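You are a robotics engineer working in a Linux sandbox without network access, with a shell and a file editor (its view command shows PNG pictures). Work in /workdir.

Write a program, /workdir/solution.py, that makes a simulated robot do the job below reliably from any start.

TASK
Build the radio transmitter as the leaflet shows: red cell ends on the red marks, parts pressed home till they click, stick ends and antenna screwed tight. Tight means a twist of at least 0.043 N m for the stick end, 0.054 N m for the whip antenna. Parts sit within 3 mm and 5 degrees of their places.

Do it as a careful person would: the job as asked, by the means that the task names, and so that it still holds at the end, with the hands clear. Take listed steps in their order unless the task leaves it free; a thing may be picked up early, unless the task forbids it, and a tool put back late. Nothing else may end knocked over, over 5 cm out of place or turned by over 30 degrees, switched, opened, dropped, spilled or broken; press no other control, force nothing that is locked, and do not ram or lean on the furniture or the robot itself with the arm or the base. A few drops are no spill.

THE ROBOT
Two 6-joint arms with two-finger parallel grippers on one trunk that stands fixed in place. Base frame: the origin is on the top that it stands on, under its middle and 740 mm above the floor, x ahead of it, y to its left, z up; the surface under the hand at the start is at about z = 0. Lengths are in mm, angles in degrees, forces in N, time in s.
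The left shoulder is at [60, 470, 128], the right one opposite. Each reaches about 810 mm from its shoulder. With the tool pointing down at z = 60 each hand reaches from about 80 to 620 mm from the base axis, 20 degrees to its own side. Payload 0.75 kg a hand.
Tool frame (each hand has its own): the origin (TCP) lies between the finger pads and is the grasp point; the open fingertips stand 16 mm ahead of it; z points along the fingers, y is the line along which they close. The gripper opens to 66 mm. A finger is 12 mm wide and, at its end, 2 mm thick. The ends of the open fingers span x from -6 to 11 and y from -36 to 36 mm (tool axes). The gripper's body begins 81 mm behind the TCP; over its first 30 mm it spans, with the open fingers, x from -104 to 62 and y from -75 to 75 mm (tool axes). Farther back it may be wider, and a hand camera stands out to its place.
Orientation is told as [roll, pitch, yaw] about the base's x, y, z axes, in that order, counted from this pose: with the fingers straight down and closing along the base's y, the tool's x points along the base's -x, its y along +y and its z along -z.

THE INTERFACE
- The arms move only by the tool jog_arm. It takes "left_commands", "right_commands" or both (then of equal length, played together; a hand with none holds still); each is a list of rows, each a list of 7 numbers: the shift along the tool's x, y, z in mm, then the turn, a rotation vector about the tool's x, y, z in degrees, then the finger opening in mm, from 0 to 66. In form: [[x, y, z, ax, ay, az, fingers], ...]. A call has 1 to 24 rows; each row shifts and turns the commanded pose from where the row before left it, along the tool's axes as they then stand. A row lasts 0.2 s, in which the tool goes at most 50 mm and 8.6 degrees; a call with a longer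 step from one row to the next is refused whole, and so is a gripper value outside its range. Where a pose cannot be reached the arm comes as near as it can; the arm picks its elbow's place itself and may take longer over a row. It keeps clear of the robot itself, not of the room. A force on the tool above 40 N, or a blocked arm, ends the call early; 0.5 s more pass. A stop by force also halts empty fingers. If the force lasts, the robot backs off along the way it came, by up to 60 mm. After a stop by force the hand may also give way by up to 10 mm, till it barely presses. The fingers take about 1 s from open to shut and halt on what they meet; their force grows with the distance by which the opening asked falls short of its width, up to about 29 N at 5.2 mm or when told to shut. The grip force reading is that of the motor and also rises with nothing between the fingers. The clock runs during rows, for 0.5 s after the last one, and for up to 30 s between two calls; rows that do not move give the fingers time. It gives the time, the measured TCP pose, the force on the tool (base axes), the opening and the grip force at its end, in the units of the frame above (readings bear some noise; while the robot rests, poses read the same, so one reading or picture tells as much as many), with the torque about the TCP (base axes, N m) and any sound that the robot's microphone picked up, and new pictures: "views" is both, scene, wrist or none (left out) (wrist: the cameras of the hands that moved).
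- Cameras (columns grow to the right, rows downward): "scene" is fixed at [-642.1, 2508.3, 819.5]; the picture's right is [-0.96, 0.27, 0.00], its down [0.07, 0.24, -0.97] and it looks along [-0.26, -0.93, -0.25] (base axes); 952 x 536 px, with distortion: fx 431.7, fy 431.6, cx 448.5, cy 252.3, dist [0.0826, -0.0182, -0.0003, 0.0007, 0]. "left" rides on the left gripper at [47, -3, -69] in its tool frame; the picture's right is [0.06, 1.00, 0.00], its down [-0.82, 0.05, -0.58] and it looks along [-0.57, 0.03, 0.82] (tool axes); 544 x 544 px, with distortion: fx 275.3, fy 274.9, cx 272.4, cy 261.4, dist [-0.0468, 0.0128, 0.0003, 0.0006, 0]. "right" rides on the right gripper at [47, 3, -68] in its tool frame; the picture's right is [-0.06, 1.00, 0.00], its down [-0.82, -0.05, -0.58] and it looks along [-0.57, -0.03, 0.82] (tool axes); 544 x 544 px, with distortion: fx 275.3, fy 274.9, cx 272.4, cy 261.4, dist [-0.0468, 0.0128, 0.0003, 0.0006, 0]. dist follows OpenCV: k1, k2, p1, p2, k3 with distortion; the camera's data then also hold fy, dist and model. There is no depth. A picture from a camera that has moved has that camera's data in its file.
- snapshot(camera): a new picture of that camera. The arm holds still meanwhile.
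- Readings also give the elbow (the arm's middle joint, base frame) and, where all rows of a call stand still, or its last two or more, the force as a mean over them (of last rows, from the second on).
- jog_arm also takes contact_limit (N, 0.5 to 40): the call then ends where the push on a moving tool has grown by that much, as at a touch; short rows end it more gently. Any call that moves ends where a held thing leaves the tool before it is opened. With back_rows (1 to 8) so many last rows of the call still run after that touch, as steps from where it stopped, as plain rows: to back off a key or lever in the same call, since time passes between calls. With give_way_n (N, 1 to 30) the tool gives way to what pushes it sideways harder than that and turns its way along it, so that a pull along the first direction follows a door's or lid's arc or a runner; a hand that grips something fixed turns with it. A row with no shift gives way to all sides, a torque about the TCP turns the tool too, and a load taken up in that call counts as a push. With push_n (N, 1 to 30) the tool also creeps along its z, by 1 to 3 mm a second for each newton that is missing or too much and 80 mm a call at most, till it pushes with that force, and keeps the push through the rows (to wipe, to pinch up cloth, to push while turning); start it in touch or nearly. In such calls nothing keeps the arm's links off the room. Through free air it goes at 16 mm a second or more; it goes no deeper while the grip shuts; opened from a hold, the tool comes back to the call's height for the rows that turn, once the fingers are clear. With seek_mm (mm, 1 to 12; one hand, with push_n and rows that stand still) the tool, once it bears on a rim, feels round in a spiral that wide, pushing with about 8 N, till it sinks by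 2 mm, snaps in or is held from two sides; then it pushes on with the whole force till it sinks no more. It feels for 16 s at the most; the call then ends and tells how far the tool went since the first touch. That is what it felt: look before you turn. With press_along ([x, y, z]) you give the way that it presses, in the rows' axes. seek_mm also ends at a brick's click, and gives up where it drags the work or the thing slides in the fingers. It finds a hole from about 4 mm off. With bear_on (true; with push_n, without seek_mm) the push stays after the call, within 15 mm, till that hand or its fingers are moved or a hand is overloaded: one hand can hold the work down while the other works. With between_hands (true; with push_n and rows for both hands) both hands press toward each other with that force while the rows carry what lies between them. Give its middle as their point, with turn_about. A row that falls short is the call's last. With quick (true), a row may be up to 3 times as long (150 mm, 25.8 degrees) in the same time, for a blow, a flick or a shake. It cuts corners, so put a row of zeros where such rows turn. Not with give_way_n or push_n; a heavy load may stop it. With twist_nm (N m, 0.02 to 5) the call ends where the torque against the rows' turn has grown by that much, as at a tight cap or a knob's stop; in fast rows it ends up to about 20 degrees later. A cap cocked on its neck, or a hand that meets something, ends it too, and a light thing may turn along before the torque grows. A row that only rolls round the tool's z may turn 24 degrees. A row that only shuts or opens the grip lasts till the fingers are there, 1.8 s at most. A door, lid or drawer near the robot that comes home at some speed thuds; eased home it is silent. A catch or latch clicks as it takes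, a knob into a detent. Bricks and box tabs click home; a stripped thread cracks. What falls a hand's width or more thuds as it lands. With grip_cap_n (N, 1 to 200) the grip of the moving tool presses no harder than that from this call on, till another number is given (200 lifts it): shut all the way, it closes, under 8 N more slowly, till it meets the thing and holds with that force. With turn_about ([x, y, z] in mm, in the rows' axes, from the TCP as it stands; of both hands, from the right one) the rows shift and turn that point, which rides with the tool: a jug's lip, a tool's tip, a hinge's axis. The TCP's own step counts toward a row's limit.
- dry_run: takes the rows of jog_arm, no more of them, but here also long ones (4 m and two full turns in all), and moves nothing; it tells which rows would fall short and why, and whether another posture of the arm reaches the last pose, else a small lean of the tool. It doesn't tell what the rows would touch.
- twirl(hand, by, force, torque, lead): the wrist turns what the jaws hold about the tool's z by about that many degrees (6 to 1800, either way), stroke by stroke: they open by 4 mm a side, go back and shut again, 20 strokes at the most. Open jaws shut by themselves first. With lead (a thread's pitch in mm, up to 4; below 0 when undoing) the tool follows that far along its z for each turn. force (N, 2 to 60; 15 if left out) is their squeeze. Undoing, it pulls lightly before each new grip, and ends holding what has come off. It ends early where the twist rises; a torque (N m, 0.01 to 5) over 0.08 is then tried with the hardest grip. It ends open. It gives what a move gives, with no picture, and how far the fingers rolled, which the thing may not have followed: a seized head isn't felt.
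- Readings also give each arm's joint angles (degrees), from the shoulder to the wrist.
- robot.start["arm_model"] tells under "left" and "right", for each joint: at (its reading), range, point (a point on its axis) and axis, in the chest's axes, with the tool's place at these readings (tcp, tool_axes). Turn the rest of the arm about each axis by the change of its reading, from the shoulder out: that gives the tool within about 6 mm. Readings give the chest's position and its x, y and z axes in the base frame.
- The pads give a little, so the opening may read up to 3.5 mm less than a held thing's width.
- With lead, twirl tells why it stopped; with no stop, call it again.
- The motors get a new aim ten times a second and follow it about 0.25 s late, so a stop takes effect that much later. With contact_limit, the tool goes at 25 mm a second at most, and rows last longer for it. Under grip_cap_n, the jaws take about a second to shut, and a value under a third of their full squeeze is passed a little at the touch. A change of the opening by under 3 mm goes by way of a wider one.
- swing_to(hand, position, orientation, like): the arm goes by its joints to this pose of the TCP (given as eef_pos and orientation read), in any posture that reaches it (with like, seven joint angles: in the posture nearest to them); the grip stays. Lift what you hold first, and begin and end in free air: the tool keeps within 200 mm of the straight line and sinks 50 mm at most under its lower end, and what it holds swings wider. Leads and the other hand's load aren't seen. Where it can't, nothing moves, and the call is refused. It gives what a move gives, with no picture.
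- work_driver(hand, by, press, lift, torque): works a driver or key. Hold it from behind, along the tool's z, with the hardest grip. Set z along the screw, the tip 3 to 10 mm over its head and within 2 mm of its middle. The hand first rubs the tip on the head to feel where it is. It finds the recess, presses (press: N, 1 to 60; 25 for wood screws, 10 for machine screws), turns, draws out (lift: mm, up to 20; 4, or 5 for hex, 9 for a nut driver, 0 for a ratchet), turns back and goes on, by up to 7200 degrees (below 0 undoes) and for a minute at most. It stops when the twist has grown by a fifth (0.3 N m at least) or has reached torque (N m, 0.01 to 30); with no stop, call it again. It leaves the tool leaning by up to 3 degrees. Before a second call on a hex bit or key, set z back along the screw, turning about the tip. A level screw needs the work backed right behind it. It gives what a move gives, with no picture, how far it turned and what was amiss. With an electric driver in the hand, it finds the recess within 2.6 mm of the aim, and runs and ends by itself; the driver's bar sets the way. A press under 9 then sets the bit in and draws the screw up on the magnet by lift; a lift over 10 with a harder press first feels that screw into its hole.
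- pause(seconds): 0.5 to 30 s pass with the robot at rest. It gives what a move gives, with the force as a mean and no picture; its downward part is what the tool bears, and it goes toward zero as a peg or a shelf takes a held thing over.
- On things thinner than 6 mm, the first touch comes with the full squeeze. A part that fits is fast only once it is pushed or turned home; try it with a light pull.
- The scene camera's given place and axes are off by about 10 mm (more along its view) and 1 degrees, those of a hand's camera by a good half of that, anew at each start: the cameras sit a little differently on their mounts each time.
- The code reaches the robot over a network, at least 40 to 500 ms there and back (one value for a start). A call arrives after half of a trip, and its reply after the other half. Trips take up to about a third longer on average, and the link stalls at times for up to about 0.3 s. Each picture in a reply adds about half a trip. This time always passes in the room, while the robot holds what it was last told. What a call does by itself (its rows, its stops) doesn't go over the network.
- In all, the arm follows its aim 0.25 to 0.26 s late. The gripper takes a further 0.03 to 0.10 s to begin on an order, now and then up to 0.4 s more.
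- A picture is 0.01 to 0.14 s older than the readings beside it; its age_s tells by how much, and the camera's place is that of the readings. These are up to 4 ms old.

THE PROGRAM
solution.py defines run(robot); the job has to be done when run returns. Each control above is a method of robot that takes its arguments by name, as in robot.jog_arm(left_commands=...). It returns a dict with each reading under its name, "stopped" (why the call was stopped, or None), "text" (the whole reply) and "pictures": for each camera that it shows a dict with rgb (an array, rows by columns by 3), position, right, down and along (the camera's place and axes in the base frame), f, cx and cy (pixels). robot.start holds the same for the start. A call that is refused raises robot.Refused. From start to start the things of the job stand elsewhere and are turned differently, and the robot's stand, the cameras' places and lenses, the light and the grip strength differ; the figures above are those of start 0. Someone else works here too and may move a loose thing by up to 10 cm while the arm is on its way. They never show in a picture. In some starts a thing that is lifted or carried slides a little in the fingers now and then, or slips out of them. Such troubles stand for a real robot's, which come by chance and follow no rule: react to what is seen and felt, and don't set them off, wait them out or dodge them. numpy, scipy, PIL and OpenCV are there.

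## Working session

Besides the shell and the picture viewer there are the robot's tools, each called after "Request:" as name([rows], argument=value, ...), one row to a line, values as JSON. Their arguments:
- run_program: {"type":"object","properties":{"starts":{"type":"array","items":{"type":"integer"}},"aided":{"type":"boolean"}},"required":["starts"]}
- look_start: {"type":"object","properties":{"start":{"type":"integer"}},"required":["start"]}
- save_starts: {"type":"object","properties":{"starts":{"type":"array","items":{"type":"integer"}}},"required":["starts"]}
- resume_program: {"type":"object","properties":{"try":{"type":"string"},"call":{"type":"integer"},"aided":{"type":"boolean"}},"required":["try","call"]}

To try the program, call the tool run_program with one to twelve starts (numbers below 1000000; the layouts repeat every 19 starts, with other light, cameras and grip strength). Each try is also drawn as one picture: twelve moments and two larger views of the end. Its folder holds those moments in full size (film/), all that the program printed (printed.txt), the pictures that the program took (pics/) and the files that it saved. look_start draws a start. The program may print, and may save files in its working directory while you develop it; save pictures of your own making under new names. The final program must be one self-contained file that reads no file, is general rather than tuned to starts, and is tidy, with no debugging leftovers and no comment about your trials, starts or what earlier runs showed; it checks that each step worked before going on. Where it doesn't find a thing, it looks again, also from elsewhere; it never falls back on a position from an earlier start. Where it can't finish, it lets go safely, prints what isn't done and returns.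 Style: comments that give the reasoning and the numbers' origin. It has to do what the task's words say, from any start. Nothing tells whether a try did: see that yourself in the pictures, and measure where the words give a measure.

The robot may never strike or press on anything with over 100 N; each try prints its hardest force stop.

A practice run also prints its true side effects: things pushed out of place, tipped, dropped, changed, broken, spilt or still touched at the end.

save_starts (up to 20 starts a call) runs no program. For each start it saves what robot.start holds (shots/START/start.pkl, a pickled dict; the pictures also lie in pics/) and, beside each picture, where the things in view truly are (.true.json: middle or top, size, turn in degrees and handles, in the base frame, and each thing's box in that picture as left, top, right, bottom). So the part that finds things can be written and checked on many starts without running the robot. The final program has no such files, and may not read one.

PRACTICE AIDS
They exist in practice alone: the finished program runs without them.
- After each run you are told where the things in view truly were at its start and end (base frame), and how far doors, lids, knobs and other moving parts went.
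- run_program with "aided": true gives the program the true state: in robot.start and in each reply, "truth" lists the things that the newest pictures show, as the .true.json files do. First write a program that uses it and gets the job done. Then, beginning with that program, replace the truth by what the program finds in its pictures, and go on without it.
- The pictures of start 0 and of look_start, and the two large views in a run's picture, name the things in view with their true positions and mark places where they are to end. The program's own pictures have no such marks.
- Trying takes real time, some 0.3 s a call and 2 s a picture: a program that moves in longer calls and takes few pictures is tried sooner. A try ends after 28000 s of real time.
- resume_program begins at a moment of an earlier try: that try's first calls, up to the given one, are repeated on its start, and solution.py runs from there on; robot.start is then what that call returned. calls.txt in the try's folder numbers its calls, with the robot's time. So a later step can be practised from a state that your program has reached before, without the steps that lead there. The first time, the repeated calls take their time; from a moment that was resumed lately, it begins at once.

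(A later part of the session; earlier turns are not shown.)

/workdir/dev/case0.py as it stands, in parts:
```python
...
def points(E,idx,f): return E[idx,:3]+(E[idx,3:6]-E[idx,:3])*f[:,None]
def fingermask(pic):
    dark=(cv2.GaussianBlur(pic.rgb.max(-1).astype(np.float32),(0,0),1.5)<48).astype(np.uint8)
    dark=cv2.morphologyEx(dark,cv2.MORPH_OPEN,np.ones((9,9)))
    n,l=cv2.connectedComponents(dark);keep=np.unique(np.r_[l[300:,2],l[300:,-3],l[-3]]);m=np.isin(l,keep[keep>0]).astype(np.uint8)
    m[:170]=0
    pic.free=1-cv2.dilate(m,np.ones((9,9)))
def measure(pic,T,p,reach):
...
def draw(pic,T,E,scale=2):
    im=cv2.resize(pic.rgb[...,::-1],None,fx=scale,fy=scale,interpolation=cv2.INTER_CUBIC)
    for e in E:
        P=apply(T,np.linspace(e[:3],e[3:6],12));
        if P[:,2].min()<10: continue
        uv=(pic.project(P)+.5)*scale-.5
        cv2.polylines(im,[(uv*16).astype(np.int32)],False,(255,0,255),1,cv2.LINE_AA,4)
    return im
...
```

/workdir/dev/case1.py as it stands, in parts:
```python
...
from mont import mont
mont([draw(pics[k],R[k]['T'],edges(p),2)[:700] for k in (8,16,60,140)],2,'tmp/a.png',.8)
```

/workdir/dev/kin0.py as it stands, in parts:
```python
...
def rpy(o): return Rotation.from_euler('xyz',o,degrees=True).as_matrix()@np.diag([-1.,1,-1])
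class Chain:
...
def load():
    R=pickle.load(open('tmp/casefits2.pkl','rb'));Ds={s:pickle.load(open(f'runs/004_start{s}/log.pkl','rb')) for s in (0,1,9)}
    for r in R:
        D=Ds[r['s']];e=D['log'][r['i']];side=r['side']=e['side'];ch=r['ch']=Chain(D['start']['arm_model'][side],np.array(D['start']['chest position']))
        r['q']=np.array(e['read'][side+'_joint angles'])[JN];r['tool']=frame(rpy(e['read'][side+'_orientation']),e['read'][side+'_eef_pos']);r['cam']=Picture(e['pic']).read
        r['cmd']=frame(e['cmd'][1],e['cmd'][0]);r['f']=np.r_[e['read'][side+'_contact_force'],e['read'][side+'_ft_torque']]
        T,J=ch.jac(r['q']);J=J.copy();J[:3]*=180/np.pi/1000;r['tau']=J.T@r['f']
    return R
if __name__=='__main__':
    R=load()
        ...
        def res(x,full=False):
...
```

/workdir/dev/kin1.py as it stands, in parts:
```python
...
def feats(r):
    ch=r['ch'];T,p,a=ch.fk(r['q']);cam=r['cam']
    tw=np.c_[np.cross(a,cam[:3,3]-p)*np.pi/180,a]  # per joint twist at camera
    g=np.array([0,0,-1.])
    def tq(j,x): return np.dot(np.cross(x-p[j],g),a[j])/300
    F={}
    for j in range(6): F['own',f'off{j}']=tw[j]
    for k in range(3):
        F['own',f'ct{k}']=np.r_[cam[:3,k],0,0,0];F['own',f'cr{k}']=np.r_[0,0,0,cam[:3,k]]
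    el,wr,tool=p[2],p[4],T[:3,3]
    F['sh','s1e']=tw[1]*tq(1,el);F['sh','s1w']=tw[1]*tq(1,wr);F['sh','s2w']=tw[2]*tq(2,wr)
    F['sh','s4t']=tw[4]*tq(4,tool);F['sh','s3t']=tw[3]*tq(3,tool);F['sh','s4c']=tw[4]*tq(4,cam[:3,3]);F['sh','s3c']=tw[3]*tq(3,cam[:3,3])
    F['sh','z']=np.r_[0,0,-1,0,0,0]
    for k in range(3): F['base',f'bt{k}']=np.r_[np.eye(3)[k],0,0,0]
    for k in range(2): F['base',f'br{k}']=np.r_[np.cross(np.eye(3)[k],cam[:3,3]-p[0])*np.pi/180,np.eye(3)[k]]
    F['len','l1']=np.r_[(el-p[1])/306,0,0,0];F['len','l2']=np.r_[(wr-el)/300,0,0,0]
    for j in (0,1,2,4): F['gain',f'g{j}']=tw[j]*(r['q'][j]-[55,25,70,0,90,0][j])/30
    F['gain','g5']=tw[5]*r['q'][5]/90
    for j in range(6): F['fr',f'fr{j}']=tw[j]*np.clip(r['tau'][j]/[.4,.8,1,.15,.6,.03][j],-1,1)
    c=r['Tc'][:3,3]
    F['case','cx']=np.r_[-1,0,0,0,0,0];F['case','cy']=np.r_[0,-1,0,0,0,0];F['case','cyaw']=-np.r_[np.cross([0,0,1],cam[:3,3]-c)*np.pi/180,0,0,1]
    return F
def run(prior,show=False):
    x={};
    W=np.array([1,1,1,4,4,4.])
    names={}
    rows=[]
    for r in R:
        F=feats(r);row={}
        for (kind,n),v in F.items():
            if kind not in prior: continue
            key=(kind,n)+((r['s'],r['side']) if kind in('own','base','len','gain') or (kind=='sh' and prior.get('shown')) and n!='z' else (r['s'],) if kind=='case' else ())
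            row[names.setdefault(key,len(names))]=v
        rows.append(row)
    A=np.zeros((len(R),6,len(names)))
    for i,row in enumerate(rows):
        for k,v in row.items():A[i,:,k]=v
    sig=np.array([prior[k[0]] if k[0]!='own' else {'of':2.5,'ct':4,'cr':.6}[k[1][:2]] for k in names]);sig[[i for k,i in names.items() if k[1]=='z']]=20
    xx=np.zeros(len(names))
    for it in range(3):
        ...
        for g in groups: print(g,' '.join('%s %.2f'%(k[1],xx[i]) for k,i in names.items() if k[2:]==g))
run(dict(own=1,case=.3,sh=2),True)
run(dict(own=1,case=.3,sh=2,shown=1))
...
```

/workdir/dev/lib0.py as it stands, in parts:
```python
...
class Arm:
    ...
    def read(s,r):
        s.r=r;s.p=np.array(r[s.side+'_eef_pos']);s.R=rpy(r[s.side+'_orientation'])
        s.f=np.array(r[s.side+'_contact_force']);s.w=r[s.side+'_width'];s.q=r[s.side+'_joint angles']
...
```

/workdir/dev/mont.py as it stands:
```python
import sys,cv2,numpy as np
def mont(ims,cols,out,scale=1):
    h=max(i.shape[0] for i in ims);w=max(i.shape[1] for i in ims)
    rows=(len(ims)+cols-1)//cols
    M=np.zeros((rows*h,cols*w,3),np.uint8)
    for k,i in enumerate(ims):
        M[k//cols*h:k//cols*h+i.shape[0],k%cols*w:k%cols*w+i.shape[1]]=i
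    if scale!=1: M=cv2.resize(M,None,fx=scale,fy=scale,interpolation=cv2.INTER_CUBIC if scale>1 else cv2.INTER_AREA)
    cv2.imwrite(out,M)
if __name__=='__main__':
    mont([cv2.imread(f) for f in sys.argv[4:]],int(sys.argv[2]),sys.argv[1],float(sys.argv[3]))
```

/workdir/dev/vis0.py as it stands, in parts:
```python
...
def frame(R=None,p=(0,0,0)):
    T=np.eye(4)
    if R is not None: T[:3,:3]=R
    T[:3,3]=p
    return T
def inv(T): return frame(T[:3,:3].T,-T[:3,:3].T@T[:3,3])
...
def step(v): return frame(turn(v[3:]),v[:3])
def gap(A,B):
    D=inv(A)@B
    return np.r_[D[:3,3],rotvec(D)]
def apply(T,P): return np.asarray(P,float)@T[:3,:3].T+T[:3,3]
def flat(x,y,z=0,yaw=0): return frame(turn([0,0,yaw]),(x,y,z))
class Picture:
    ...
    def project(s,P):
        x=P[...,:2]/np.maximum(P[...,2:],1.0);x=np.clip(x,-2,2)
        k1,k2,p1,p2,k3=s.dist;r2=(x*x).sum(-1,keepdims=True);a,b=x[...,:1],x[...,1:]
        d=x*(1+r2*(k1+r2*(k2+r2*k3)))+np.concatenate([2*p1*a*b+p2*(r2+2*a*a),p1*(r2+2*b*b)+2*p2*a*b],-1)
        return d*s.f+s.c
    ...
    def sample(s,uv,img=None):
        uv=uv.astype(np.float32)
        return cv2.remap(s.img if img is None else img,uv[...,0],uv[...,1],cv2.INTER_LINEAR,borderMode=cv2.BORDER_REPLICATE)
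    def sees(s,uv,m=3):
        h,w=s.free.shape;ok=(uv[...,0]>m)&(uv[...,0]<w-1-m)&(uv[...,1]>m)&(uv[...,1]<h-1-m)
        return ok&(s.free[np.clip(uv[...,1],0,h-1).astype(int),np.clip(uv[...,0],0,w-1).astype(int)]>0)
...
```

```bash
cd /workdir; python3 - <<'E'
s=open('dev/kin1.py').read()
s=s.replace("    return F\n","""    F['m','ycase']=np.r_[-r['Tc'][:3,1],0,0,0];F['m','scale']=np.r_[-(cam[:3,3]-c-[0,0,24])/100,0,0,0]
    for j in range(6):
        F['har',f'hs{j}']=tw[j]*np.sin(np.radians(r['q'][j]));F['har',f'hc{j}']=tw[j]*np.cos(np.radians(r['q'][j]))
        F['har2',f'h2s{j}']=tw[j]*np.sin(2*np.radians(r['q'][j]));F['har2',f'h2c{j}']=tw[j]*np.cos(2*np.radians(r['q'][j]))
    return F
""").replace("('own','base','len','gain')","('own','base','len','gain','har','har2')")
s=s[:s.index("run(dict(own=1,case=.3,sh=2),True)")]+"""
run(dict(own=1,case=.3,sh=2,m=5),True)
for k,v in dict(base=2,len=2,gain=.5,fr=.3,har=.5,har2=.3,shown=1).items(): run(dict(own=1,case=.3,sh=2,m=5,**{k:v}))
run(dict(own=1,case=.3,sh=2,m=5,base=1,len=1,gain=.3,fr=.3),True)
"""
open('dev/kin1.py','w').write(s)
E
python3 dev/kin1.py
```

```text
['own', 'case', 'sh', 'm'] rms [0.49 0.38 0.57 0.08 0.1  0.07] [0.44 0.46 0.52]
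{'s1e': -0.26, 's1w': 0.13, 's2w': -0.19, 's4t': 0.24, 's3t': 0.18, 's4c': -0.57, 's3c': -0.28, 'z': 6.34, 'ycase': 5.45, 'scale': -1.24}
(0, 'left') off0 -0.24 off1 -0.22 off2 -0.10 off3 0.34 off4 -1.48 off5 3.59 ct0 6.55 cr0 -0.11 ct1 -1.41 cr1 0.01 ct2 16.95 cr2 -0.42
(0, 'right') off0 0.44 off1 0.48 off2 -0.65 off3 -0.69 off4 -1.78 off5 -0.76 ct0 -5.64 cr0 -0.08 ct1 0.83 cr1 -0.03 ct2 -9.91 cr2 0.05
(1, 'left') off0 0.33 off1 0.56 off2 -0.38 off3 -1.68 off4 -0.71 off5 -1.49 ct0 -2.39 cr0 0.43 ct1 2.36 cr1 -0.37 ct2 8.24 cr2 -0.16
(1, 'right') off0 1.57 off1 0.45 off2 0.08 off3 -3.57 off4 -3.07 off5 -2.40 ct0 -3.73 cr0 0.14 ct1 -1.14 cr1 0.18 ct2 1.83 cr2 0.06
(9, 'left') off0 -1.42 off1 0.03 off2 -0.23 off3 2.91 off4 0.45 off5 -4.43 ct0 -1.83 cr0 -0.43 ct1 5.52 cr1 -0.34 ct2 2.90 cr2 0.20
(9, 'right') off0 -0.48 off1 -0.45 off2 0.22 off3 1.31 off4 -1.14 off5 1.71 ct0 0.66 cr0 0.36 ct1 4.36 cr1 0.24 ct2 -5.02 cr2 0.36
['own', 'case', 'sh', 'm', 'base'] rms [0.3  0.34 0.43 0.06 0.09 0.04] [0.23 0.37 0.33]
['own', 'case', 'sh', 'm', 'len'] rms [0.43 0.4  0.55 0.08 0.1  0.07] [0.4  0.48 0.52]
['own', 'case', 'sh', 'm', 'gain'] rms [0.41 0.35 0.54 0.08 0.1  0.07] [0.4  0.43 0.48]
['own', 'case', 'sh', 'm', 'fr'] rms [0.49 0.38 0.57 0.08 0.1  0.07] [0.44 0.46 0.52]
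['own', 'case', 'sh', 'm', 'har'] rms [0.4  0.35 0.52 0.08 0.1  0.07] [0.38 0.41 0.47]
['own', 'case', 'sh', 'm', 'har2'] rms [0.41 0.35 0.52 0.08 0.1  0.07] [0.38 0.41 0.46]
['own', 'case', 'sh', 'm', 'shown'] rms [0.48 0.38 0.54 0.08 0.1  0.07] [0.42 0.44 0.49]
['own', 'case', 'sh', 'm', 'base', 'len', 'gain', 'fr'] rms [0.29 0.3  0.4  0.06 0.09 0.05] [0.23 0.3  0.32]
{'s1e': 0.18, 's1w': -0.15, 's2w': 0.23, 's4t': -0.2, 's3t': 0.25, 's4c': -0.24, 's3c': -0.31, 'z': 6.34, 'fr0': -0.0, 'fr1': 0.0, 'fr2': 0.01, 'fr3': -0.0, 'fr4': 0.01, 'fr5': 0.0, 'ycase': 5.28, 'scale': -1.08}
(0, 'left') off0 -0.01 off1 0.30 off2 -0.87 off3 -0.05 off4 -1.43 off5 3.60 ct0 6.63 cr0 -0.11 ct1 -0.87 cr1 0.03 ct2 15.81 cr2 -0.41 bt0 -1.01 bt1 0.36 bt2 -0.02 br0 -0.24 br1 0.32 l1 -0.02 l2 -0.60 g0 -0.02 g1 0.06 g2 0.18 g4 0.12 g5 -0.01
(0, 'right') off0 0.24 off1 1.56 off2 -1.28 off3 -0.30 off4 -1.75 off5 -0.74 ct0 -5.49 cr0 0.04 ct1 0.83 cr1 0.02 ct2 -9.92 cr2 0.10 bt0 -1.09 bt1 -0.33 bt2 -0.17 br0 0.42 br1 -0.78 l1 0.99 l2 -1.25 g0 -0.00 g1 -0.02 g2 0.09 g4 -0.01 g5 0.01
(1, 'left') off0 0.23 off1 0.68 off2 -0.64 off3 -1.54 off4 -0.75 off5 -1.59 ct0 -2.14 cr0 0.43 ct1 2.12 cr1 -0.41 ct2 8.10 cr2 -0.12 bt0 -0.36 bt1 -0.53 bt2 0.32 br0 0.07 br1 -0.15 l1 0.21 l2 0.26 g0 -0.13 g1 -0.07 g2 0.09 g4 0.06 g5 -0.06
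(1, 'right') off0 1.30 off1 -0.05 off2 -0.06 off3 -3.17 off4 -2.99 off5 -2.65 ct0 -4.09 cr0 0.13 ct1 -1.62 cr1 0.21 ct2 1.80 cr2 0.04 bt0 -0.34 bt1 1.48 bt2 -0.38 br0 -0.44 br1 -0.24 l1 -1.01 l2 0.51 g0 -0.08 g1 0.13 g2 0.09 g4 -0.06 g5 -0.06
(9, 'left') off0 -1.11 off1 0.86 off2 -0.80 off3 2.63 off4 0.44 off5 -4.27 ct0 -2.10 cr0 -0.38 ct1 5.50 cr1 -0.32 ct2 2.35 cr2 0.20 bt0 1.58 bt1 0.65 bt2 0.52 br0 -0.58 br1 -0.02 l1 -0.08 l2 0.03 g0 -0.10 g1 -0.03 g2 0.03 g4 -0.01 g5 -0.04
(9, 'right') off0 -0.18 off1 0.36 off2 -0.22 off3 0.85 off4 -1.11 off5 2.20 ct0 1.13 cr0 0.47 ct1 4.40 cr1 0.24 ct2 -5.20 cr2 0.34 bt0 1.09 bt1 -0.93 bt2 -0.30 br0 0.86 br1 -0.01 l1 -0.12 l2 0.72 g0 0.07 g1 -0.04 g2 -0.08 g4 -0.16 g5 0.00
```

```bash
cd /workdir; cat > dev/fing0.py <<'E'
from kin0 import *
from mont import mont
P0=dict(ax=6,ay=2,ux=20,uy=20,bx=-6,by=0,lx=-14,ly=0,tz=16,ty=0)
def edges(p,w):
    E=[]
    for s in(1,-1):
        y=lambda v:s*(w/2+v)
        A=np.array([p['ax'],y(p['ay']),16]);U=np.array([p['ux'],y(p['uy']),-25]);B=np.array([p['bx'],y(p['by']),16]);L=np.array([p['lx'],y(p['ly']),-25])
        E.append([*(A+(U-A)*.06),*(A+(U-A)*.7),-1,0,-1,-1]);E.append([*(B+(L-B)*.03),*(B+(L-B)*1.2),0,s,0,-1])
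        E.append([5,y(p['ty']),p['tz'],-5,y(p['ty']),p['tz'],0,s,0,-1])
    return np.array(E,float)
import case0
from case0 import measure,points,draw
def run():
    G=[]
    for s in (0,1,9):
        D=pickle.load(open(f'runs/004_start{s}/log.pkl','rb'))['log']
        for side in('left','right'):
            es=[e for e in D if e['side']==side];es=es[:3]+es[4:7]
            e=es[0];N=inv(Picture(e['pic']).read)@frame(rpy(e['read'][side+'_orientation']),e['read'][side+'_eef_pos'])
            G.append(dict(N=N,pics=[(Picture(e['pic']),e['read'][side+'_width']) for e in es]))
    for g in G: print(gap(np.eye(4),inv(g['N'])))
    cts=[(6.55,-1.41,16.95),(-5.64,.83,-9.91),(-2.39,2.36,8.24),(-3.73,-1.14,1.83),(-1.83,5.52,2.9),(.66,4.36,-5.02)]
    for g,c in zip(G,cts): g['T']=inv(step([*c,0,0,0]))@g['N'];g['T0']=g['T'].copy()
    p=dict(P0);keys=['ay','ax','ux','uy','lx','ly','by','ty']
    for R in (30,25,20,15,10,6,4,3,2,2,2):
        n=len(keys);H=np.zeros((n+36,)*2);b=np.zeros(n+36);rs=[]
        for gi,g in enumerate(G):
            T=g['T']
            for pic,w in g['pics']:
                case0.edges=lambda p:edges(p,w);E=edges(p,w)
                idx,f,P,q,nn,st,off=measure(pic,T,p,R)
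                uv=pic.project(apply(T,P));res=((q-uv)*nn).sum(1);wt=np.clip(st/.3,0,1)/(1+(res/(R/3))**2)**2
                J=np.zeros((len(P),n+36))
                for k in range(6):J[:,n+6*gi+k]=((pic.project(apply(T@step(np.eye(6)[k]*.01),P))-uv)*nn).sum(1)/.01
                for k,key in enumerate(keys):J[:,k]=((pic.project(apply(T,points(edges({**p,key:p[key]+.01},w),idx,f)))-uv)*nn).sum(1)/.01
                H+=J.T@(J*wt[:,None]);b+=J.T@(wt*res);rs+=list(res[st>.2])
            pr=np.array([1,1,1,4,4,4.])*(1 if R>5 else 1);H[n+6*gi:n+6*gi+6,n+6*gi:n+6*gi+6]+=np.diag(pr);b[n+6*gi:n+6*gi+6]-=pr*gap(g['T0'],T)
        d=np.linalg.solve(H+np.eye(n+36)*.01,b)
        for k,v in zip(keys,d):p[k]+=v
        for gi,g in enumerate(G):g['T']=g['T']@step(d[n+6*gi:][:6])
        print(R,np.median(np.abs(rs)))
    print({k:round(float(v),2) for k,v in p.items()})
    for g in G:print(gap(g['T0'],g['T']),gap(inv(g['N']),inv(g['T'])))
    mont([draw(G[a]['pics'][k][0],G[a]['T'],edges(p,G[a]['pics'][k][1]),1.5)[200:] for a,k in((0,0),(4,2),(1,1),(3,0))],2,'tmp/a.png')
    pickle.dump((p,[g['T'] for g in G]),open('tmp/fing.pkl','wb'))
if __name__=='__main__': run()
E
python3 dev/fing0.py
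```

```text
[ 47.46  -2.86 -68.86 -28.07 -26.45  83.71]
[ 47.05   2.76 -68.73 -26.94 -28.52  90.29]
[ 46.46  -3.04 -68.61 -28.   -26.34  83.58]
[ 47.08   3.12 -68.48 -26.77 -28.49  90.13]
[ 46.62  -2.56 -68.65 -28.13 -26.5   83.61]
[ 47.36   2.82 -68.56 -26.93 -28.49  90.16]
30 6.704960601793097
25 1.0811217011566487
20 0.17511412446284724
15 0.1318228463581361
10 0.11658585417633988
6 0.10633885086783111
4 0.10192636378463357
3 0.1000135984017024
2 0.0981964613610466
2 0.09863851190776567
2 0.097135431709696
{'ax': 4.36, 'ay': 1.56, 'ux': 12.81, 'uy': 19.48, 'bx': -6.0, 'by': 0.13, 'lx': -20.13, 'ly': 4.02, 'tz': 16.0, 'ty': -0.1}
[ 4.57  0.29 -0.74 -0.04  0.52 -0.19] [ 6.18  1.33 20.17 -0.52 -0.17  0.12]
[ 3.74 -0.14 -0.28 -0.17  0.11 -0.18] [-4.9   3.51 -7.57 -0.12 -0.23  0.05]
[ 2.86  0.07 -2.48 -0.32  0.03  0.27] [-2.47  3.28 11.9  -0.01 -0.1  -0.41]
[ 3.37  0.32 -1.53  0.1   0.21  0.28] [-4.2   0.48  5.04 -0.2   0.26 -0.17]
[ 3.82  0.71 -0.84  0.03  0.61  0.35] [-2.97  7.31  5.67 -0.61  0.19 -0.29]
[ 3.38 -0.88  0.05  0.25 -0.14 -0.32] [ 1.66  7.36 -3.12  0.16  0.01  0.4 ]
```

View /workdir/tmp/a.png

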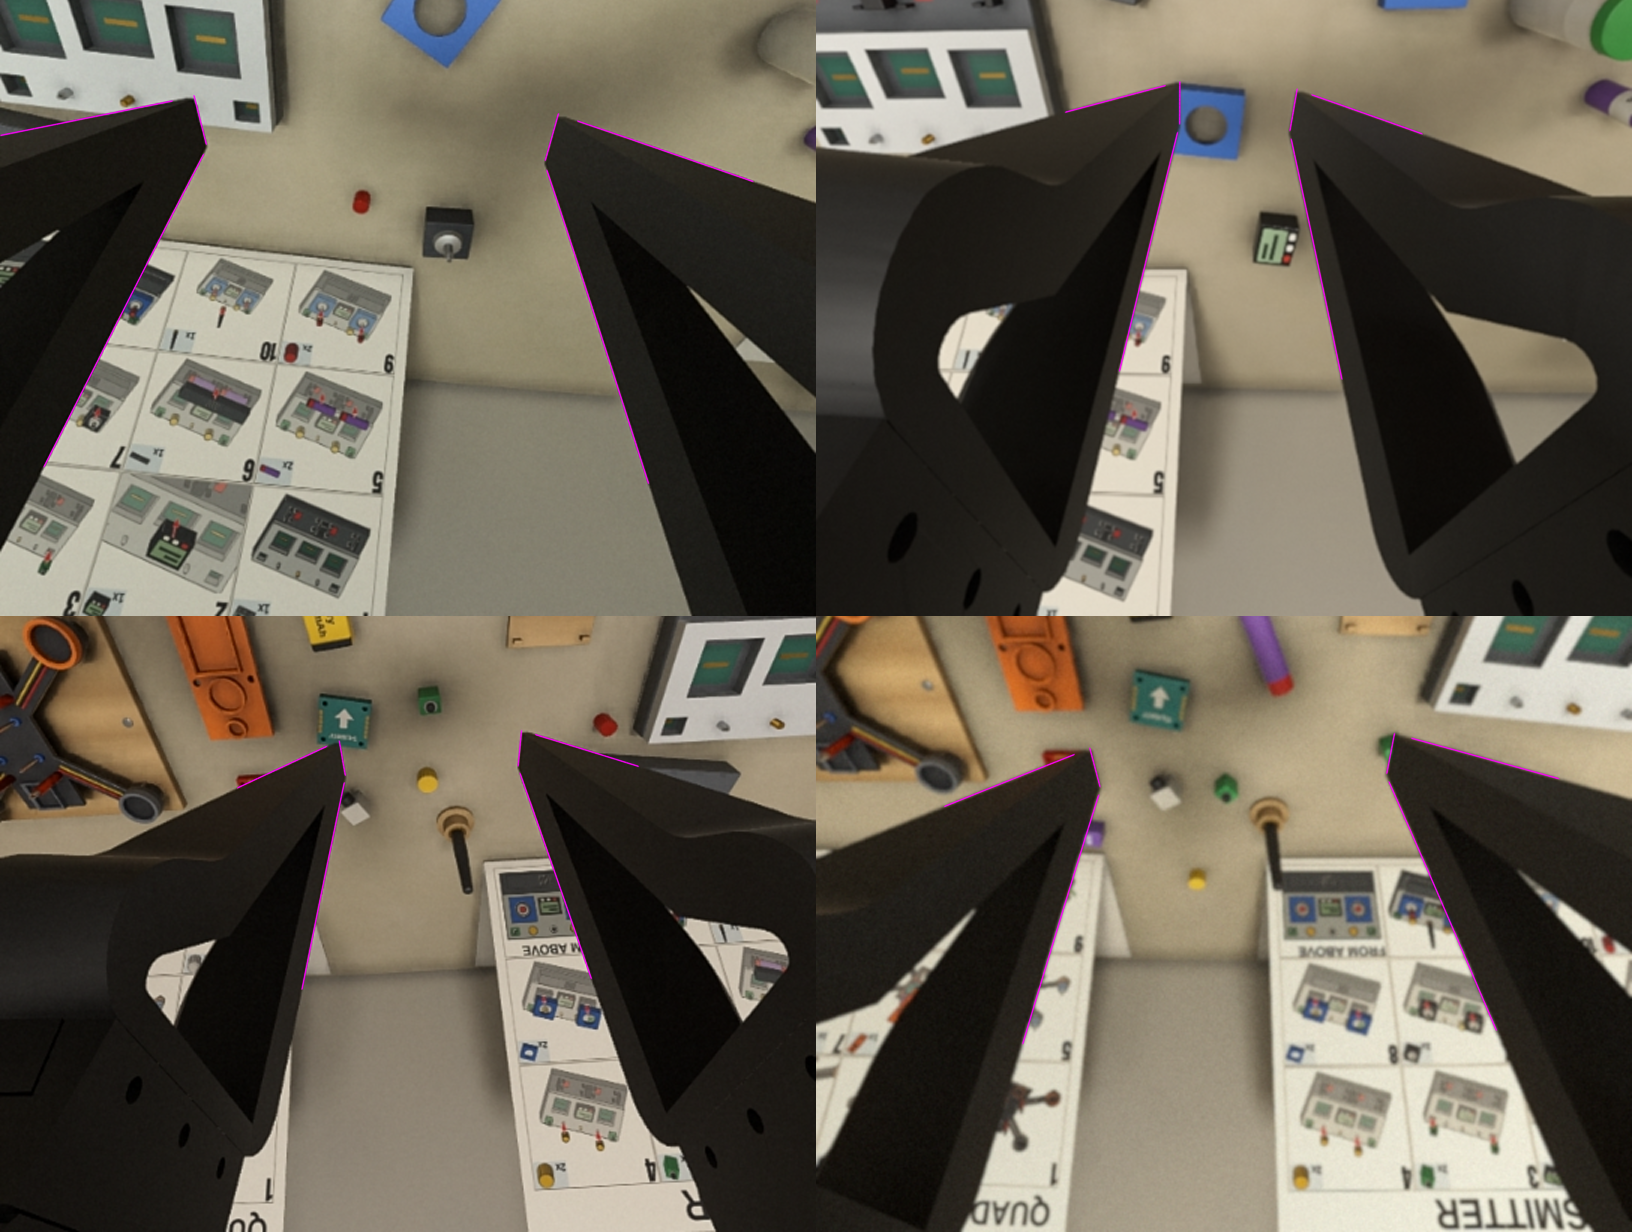

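```bash
cd /workdir; cat > dev/case2.py <<'E'
from case0 import *
from mont import mont
R=pickle.load(open('tmp/casefits2.pkl','rb'));logs={s:pickle.load(open(f'runs/004_start{s}/log.pkl','rb'))['log'] for s in (0,1,9)}
V=[]
for r in R:
    pic=Picture(logs[r['s']][r['i']]['pic']);fingermask(pic)
    T=r['T']@step([0,0,24,0,0,0]);T[:3,3]*=.989;T=T@step([0,-5.8,-30,0,0,0]);V.append((pic,T))
def crop(pic,T,c,half,n=300):
    # virtual camera looking at c, upright
    eye=inv(T)[:3,3];z=np.array(c)-eye;d=np.linalg.norm(z);z/=d;x=np.cross(z,[0,0,1.]);x/=np.linalg.norm(x);y=np.cross(z,x)
    g=np.linspace(-half,half,n);P=np.array(c)+g[None,:,None]*x+g[:,None,None]*y
    uv=pic.project(apply(T,P)).astype(np.float32);im=cv2.remap(pic.rgb[...,::-1].copy(),uv[...,0],uv[...,1],cv2.INTER_CUBIC)
    def pr(Q):
        Q=np.asarray(Q,float)-eye;Q=Q/(Q@z)[...,None]*d
        return (np.stack([Q@x,Q@y],-1)/half+1)*(n-1)/2
    return im,pr,pic.sees(uv).mean(),d,z
def best(c,half,k=6,V=V,n=300,maxel=.85):
    L=[]
    for pic,T in V:
        im,pr,vis,d,z=crop(pic,T,c,half,20)
        if vis>.97 and -z[2]<maxel and apply(T,c)[2]>0:L.append((d,z,pic,T))
    L.sort(key=lambda t:t[0]);out=[]
    for d,z,pic,T in L:
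        if all(z@o[0]<.93 for o in out): out.append((z,pic,T))
    return [crop(pic,T,c,half,n)[:2] for z,pic,T in out[:k]]
def gam(im,g=.6): return (255*(im/255.)**g).astype(np.uint8)
def wire(im,pr,boxes=(),cyls=()):
    im=im.copy()
    def ln(P): cv2.polylines(im,[(pr(P)*16).astype(np.int32)],False,(255,0,255),1,cv2.LINE_AA,4)
    for x0,x1,y0,y1,z0,z1 in boxes:
        for z in(z0,z1): ln([(x0,y0,z),(x1,y0,z),(x1,y1,z),(x0,y1,z),(x0,y0,z)])
    for x,y,r,z in cyls:
        a=np.linspace(0,2*np.pi,30);ln(np.c_[x+r*np.cos(a),y+r*np.sin(a),z+0*a])
    return im
if __name__=='__main__':
    xs=np.arange(-100,100,.125);ys=np.arange(80,-72,-.125)
    X,Y=np.meshgrid(xs,ys);Z=np.where(Y>-16,30,20.4);st=[]
    for pic,T in sorted(V,key=lambda v:np.linalg.norm(inv(v[1])[:3,3]-[0,0,30]))[:36]:
        uv=pic.project(apply(T,np.stack([X,Y,Z],-1)));im=pic.sample(uv).astype(np.float16);im[~pic.sees(uv)]=np.nan;st.append(im[::1,::1].mean(-1))
    im=np.nan_to_num(np.nanmedian(np.array(st),0)).astype(np.uint8);im=cv2.cvtColor(gam(im),cv2.COLOR_GRAY2BGR)
    for x in range(-100,100,10): cv2.line(im,((x+100)*8,0),((x+100)*8,1216),(0,200,255),1);cv2.putText(im,str(x),((x+100)*8+2,14),0,.5,(0,0,255),1)
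    for y in range(-70,80,10): cv2.line(im,(0,(80-y)*8),(1600,(80-y)*8),(0,200,255),1);cv2.putText(im,str(y),(2,(80-y)*8-2),0,.5,(0,0,255),1)
    cv2.imwrite('tmp/a.png',im)
E
python3 dev/case2.py 2>&1 | tail -3
```

```text
(no output)
```

View /workdir/tmp/a.png

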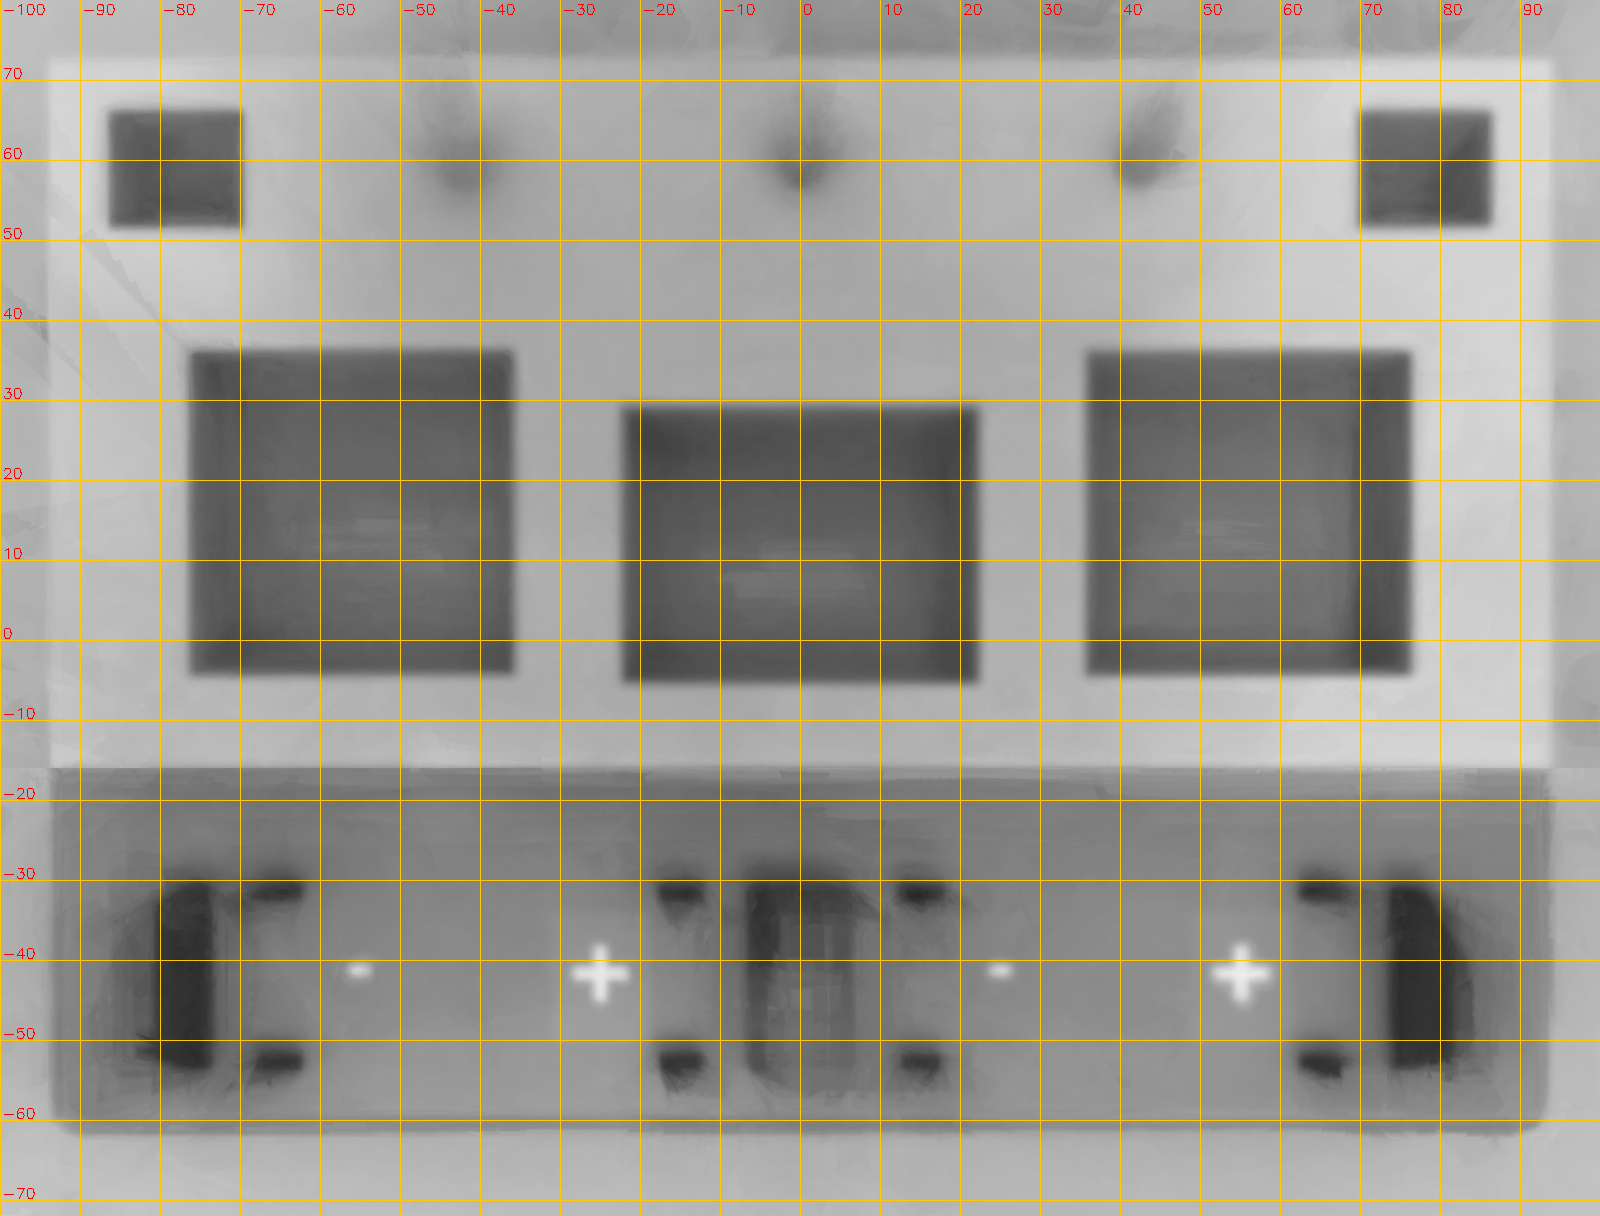

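```bash
cd /workdir; cat > dev/case3.py <<'E'
from case2 import *
ims=[]
B=[(73,77,-54,-30,20,34),(62.5,67.5,-54,-51,20,29),(62.5,67.5,-33,-30,20,29),(-7,7,-54,-30,20,34),(12.5,17.5,-54,-51,20,29),(12.5,17.5,-33,-30,20,29)]
B+=[(-b[1],-b[0],*b[2:]) for b in B]
C=[(x,59,r,z) for x,r in((42,3),(-42,3),(0,2.5)) for z in(30,40)]
for c,h in(((42,59,35),10),((0,59,35),10),((70,-42,27),22),((0,-42,27),25)):
    o=best(c,h,3,maxel=.8)
    ims+=[gam(im) for im,pr in o]+[wire(gam(im),pr,B,C) for im,pr in o]
mont(ims,6,'tmp/a.png')
E
python3 dev/case3.py 2>&1 | tail -3
```

```text
(no output)
```

View /workdir/tmp/a.png

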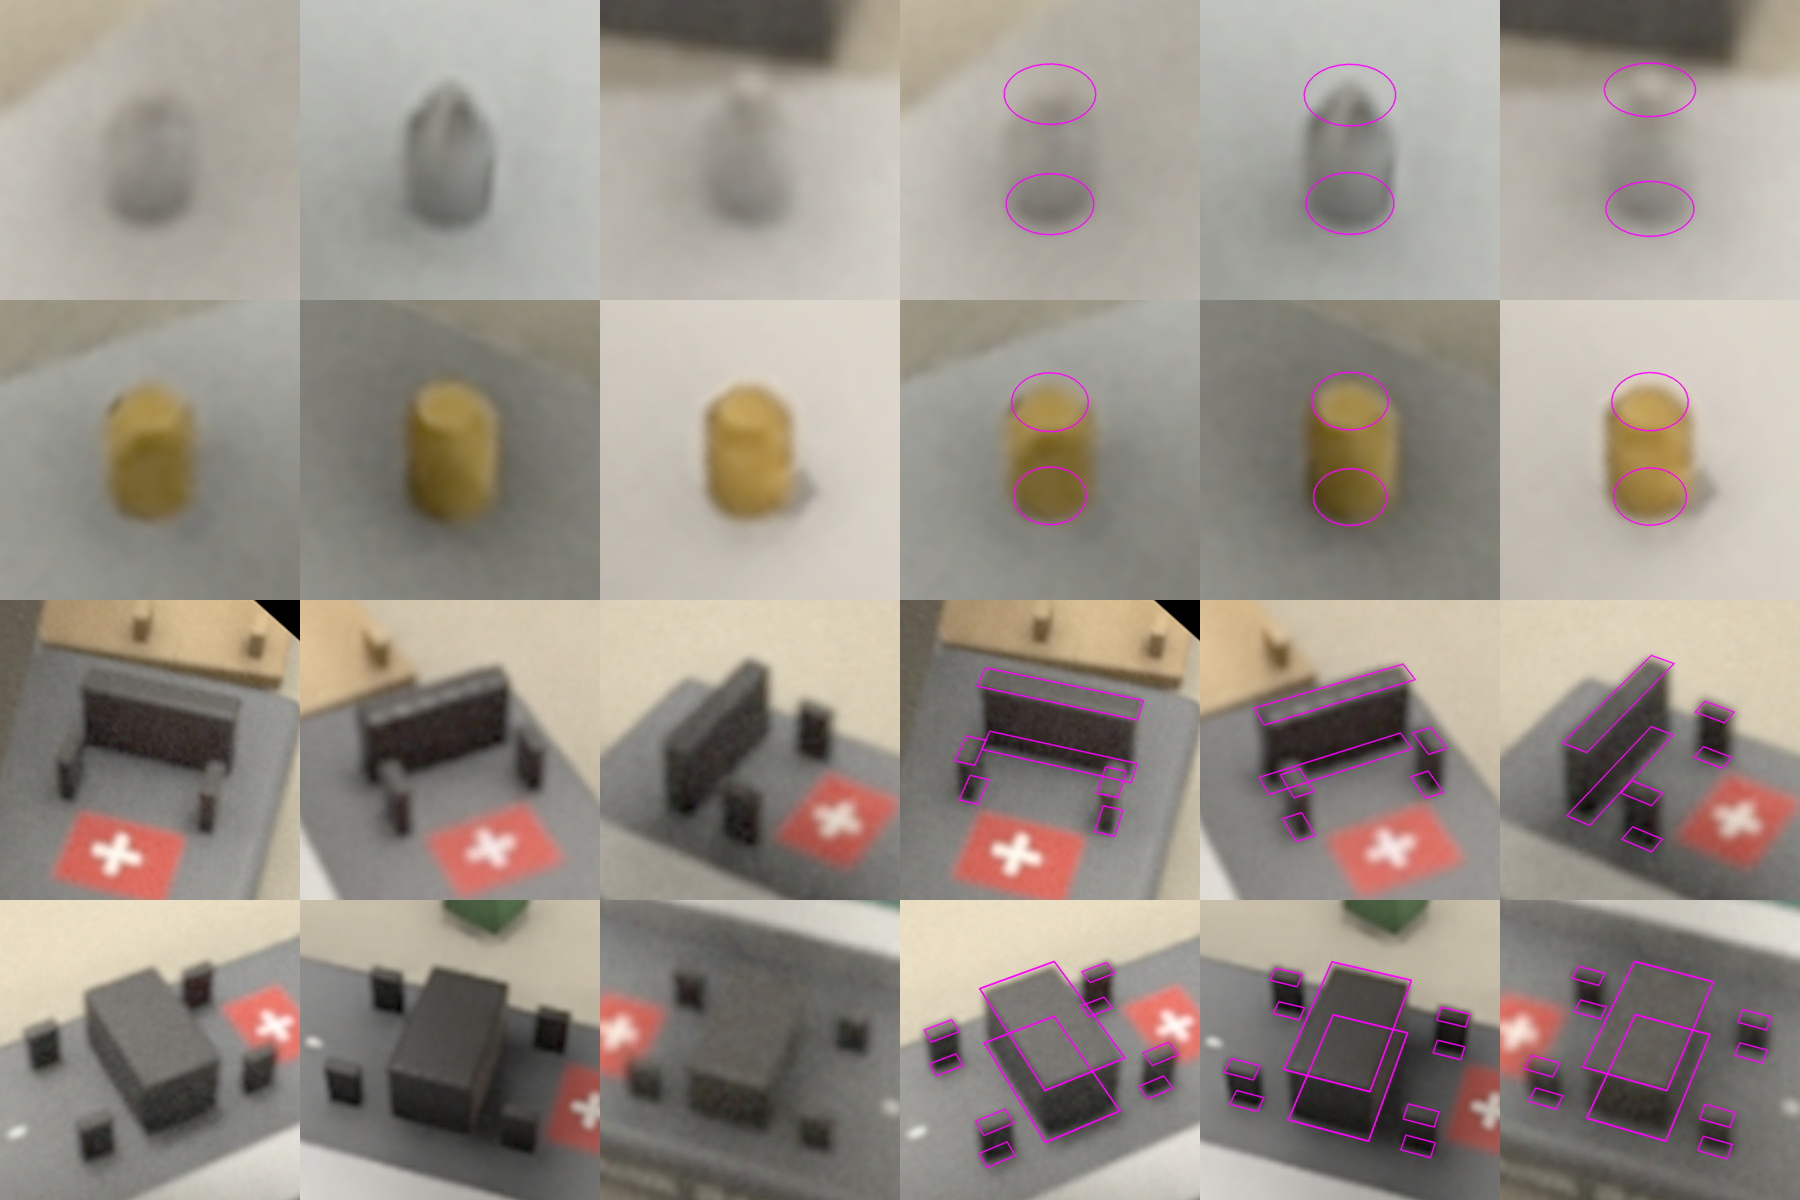

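```bash
cd /workdir; cat > dev/parts0.py <<'E'
from case2 import *
Ds={s:pickle.load(open(f'runs/004_start{s}/log.pkl','rb'))['start']['truth'] for s in (0,1,9)}
def views(name):
    out=[]
    for r,(pic,T) in zip(R,V):
        for t in Ds[r['s']]:
            if t['name']==name and not (r['s']==1 and t['centre'][0]==389):
                out.append((pic,T@step([0,5.4,0,0,0,0])@inv(r['Tc'])@flat(*t['centre'][:2],0,t['yaw'])))
    return out
if __name__=='__main__':
    ims=[]
    for name,c,h in(('screen module',11,32),('button module',13,18),('stick gimbal',20,35),('gimbal bezel',8,40),('trim wheel',8,14),('stick end',8,14),('whip antenna',45,50),('round cell',8,38)):
        o=best((0,0,c),h,3,views(name),maxel=.9)
        ims+=[gam(im,.7) for im,pr in o]+[np.zeros((300,300,3),np.uint8)]*(3-len(o))
    mont(ims,6,'tmp/a.png')
E
python3 dev/parts0.py 2>&1 | tail -3
```

```text
(no output)
```

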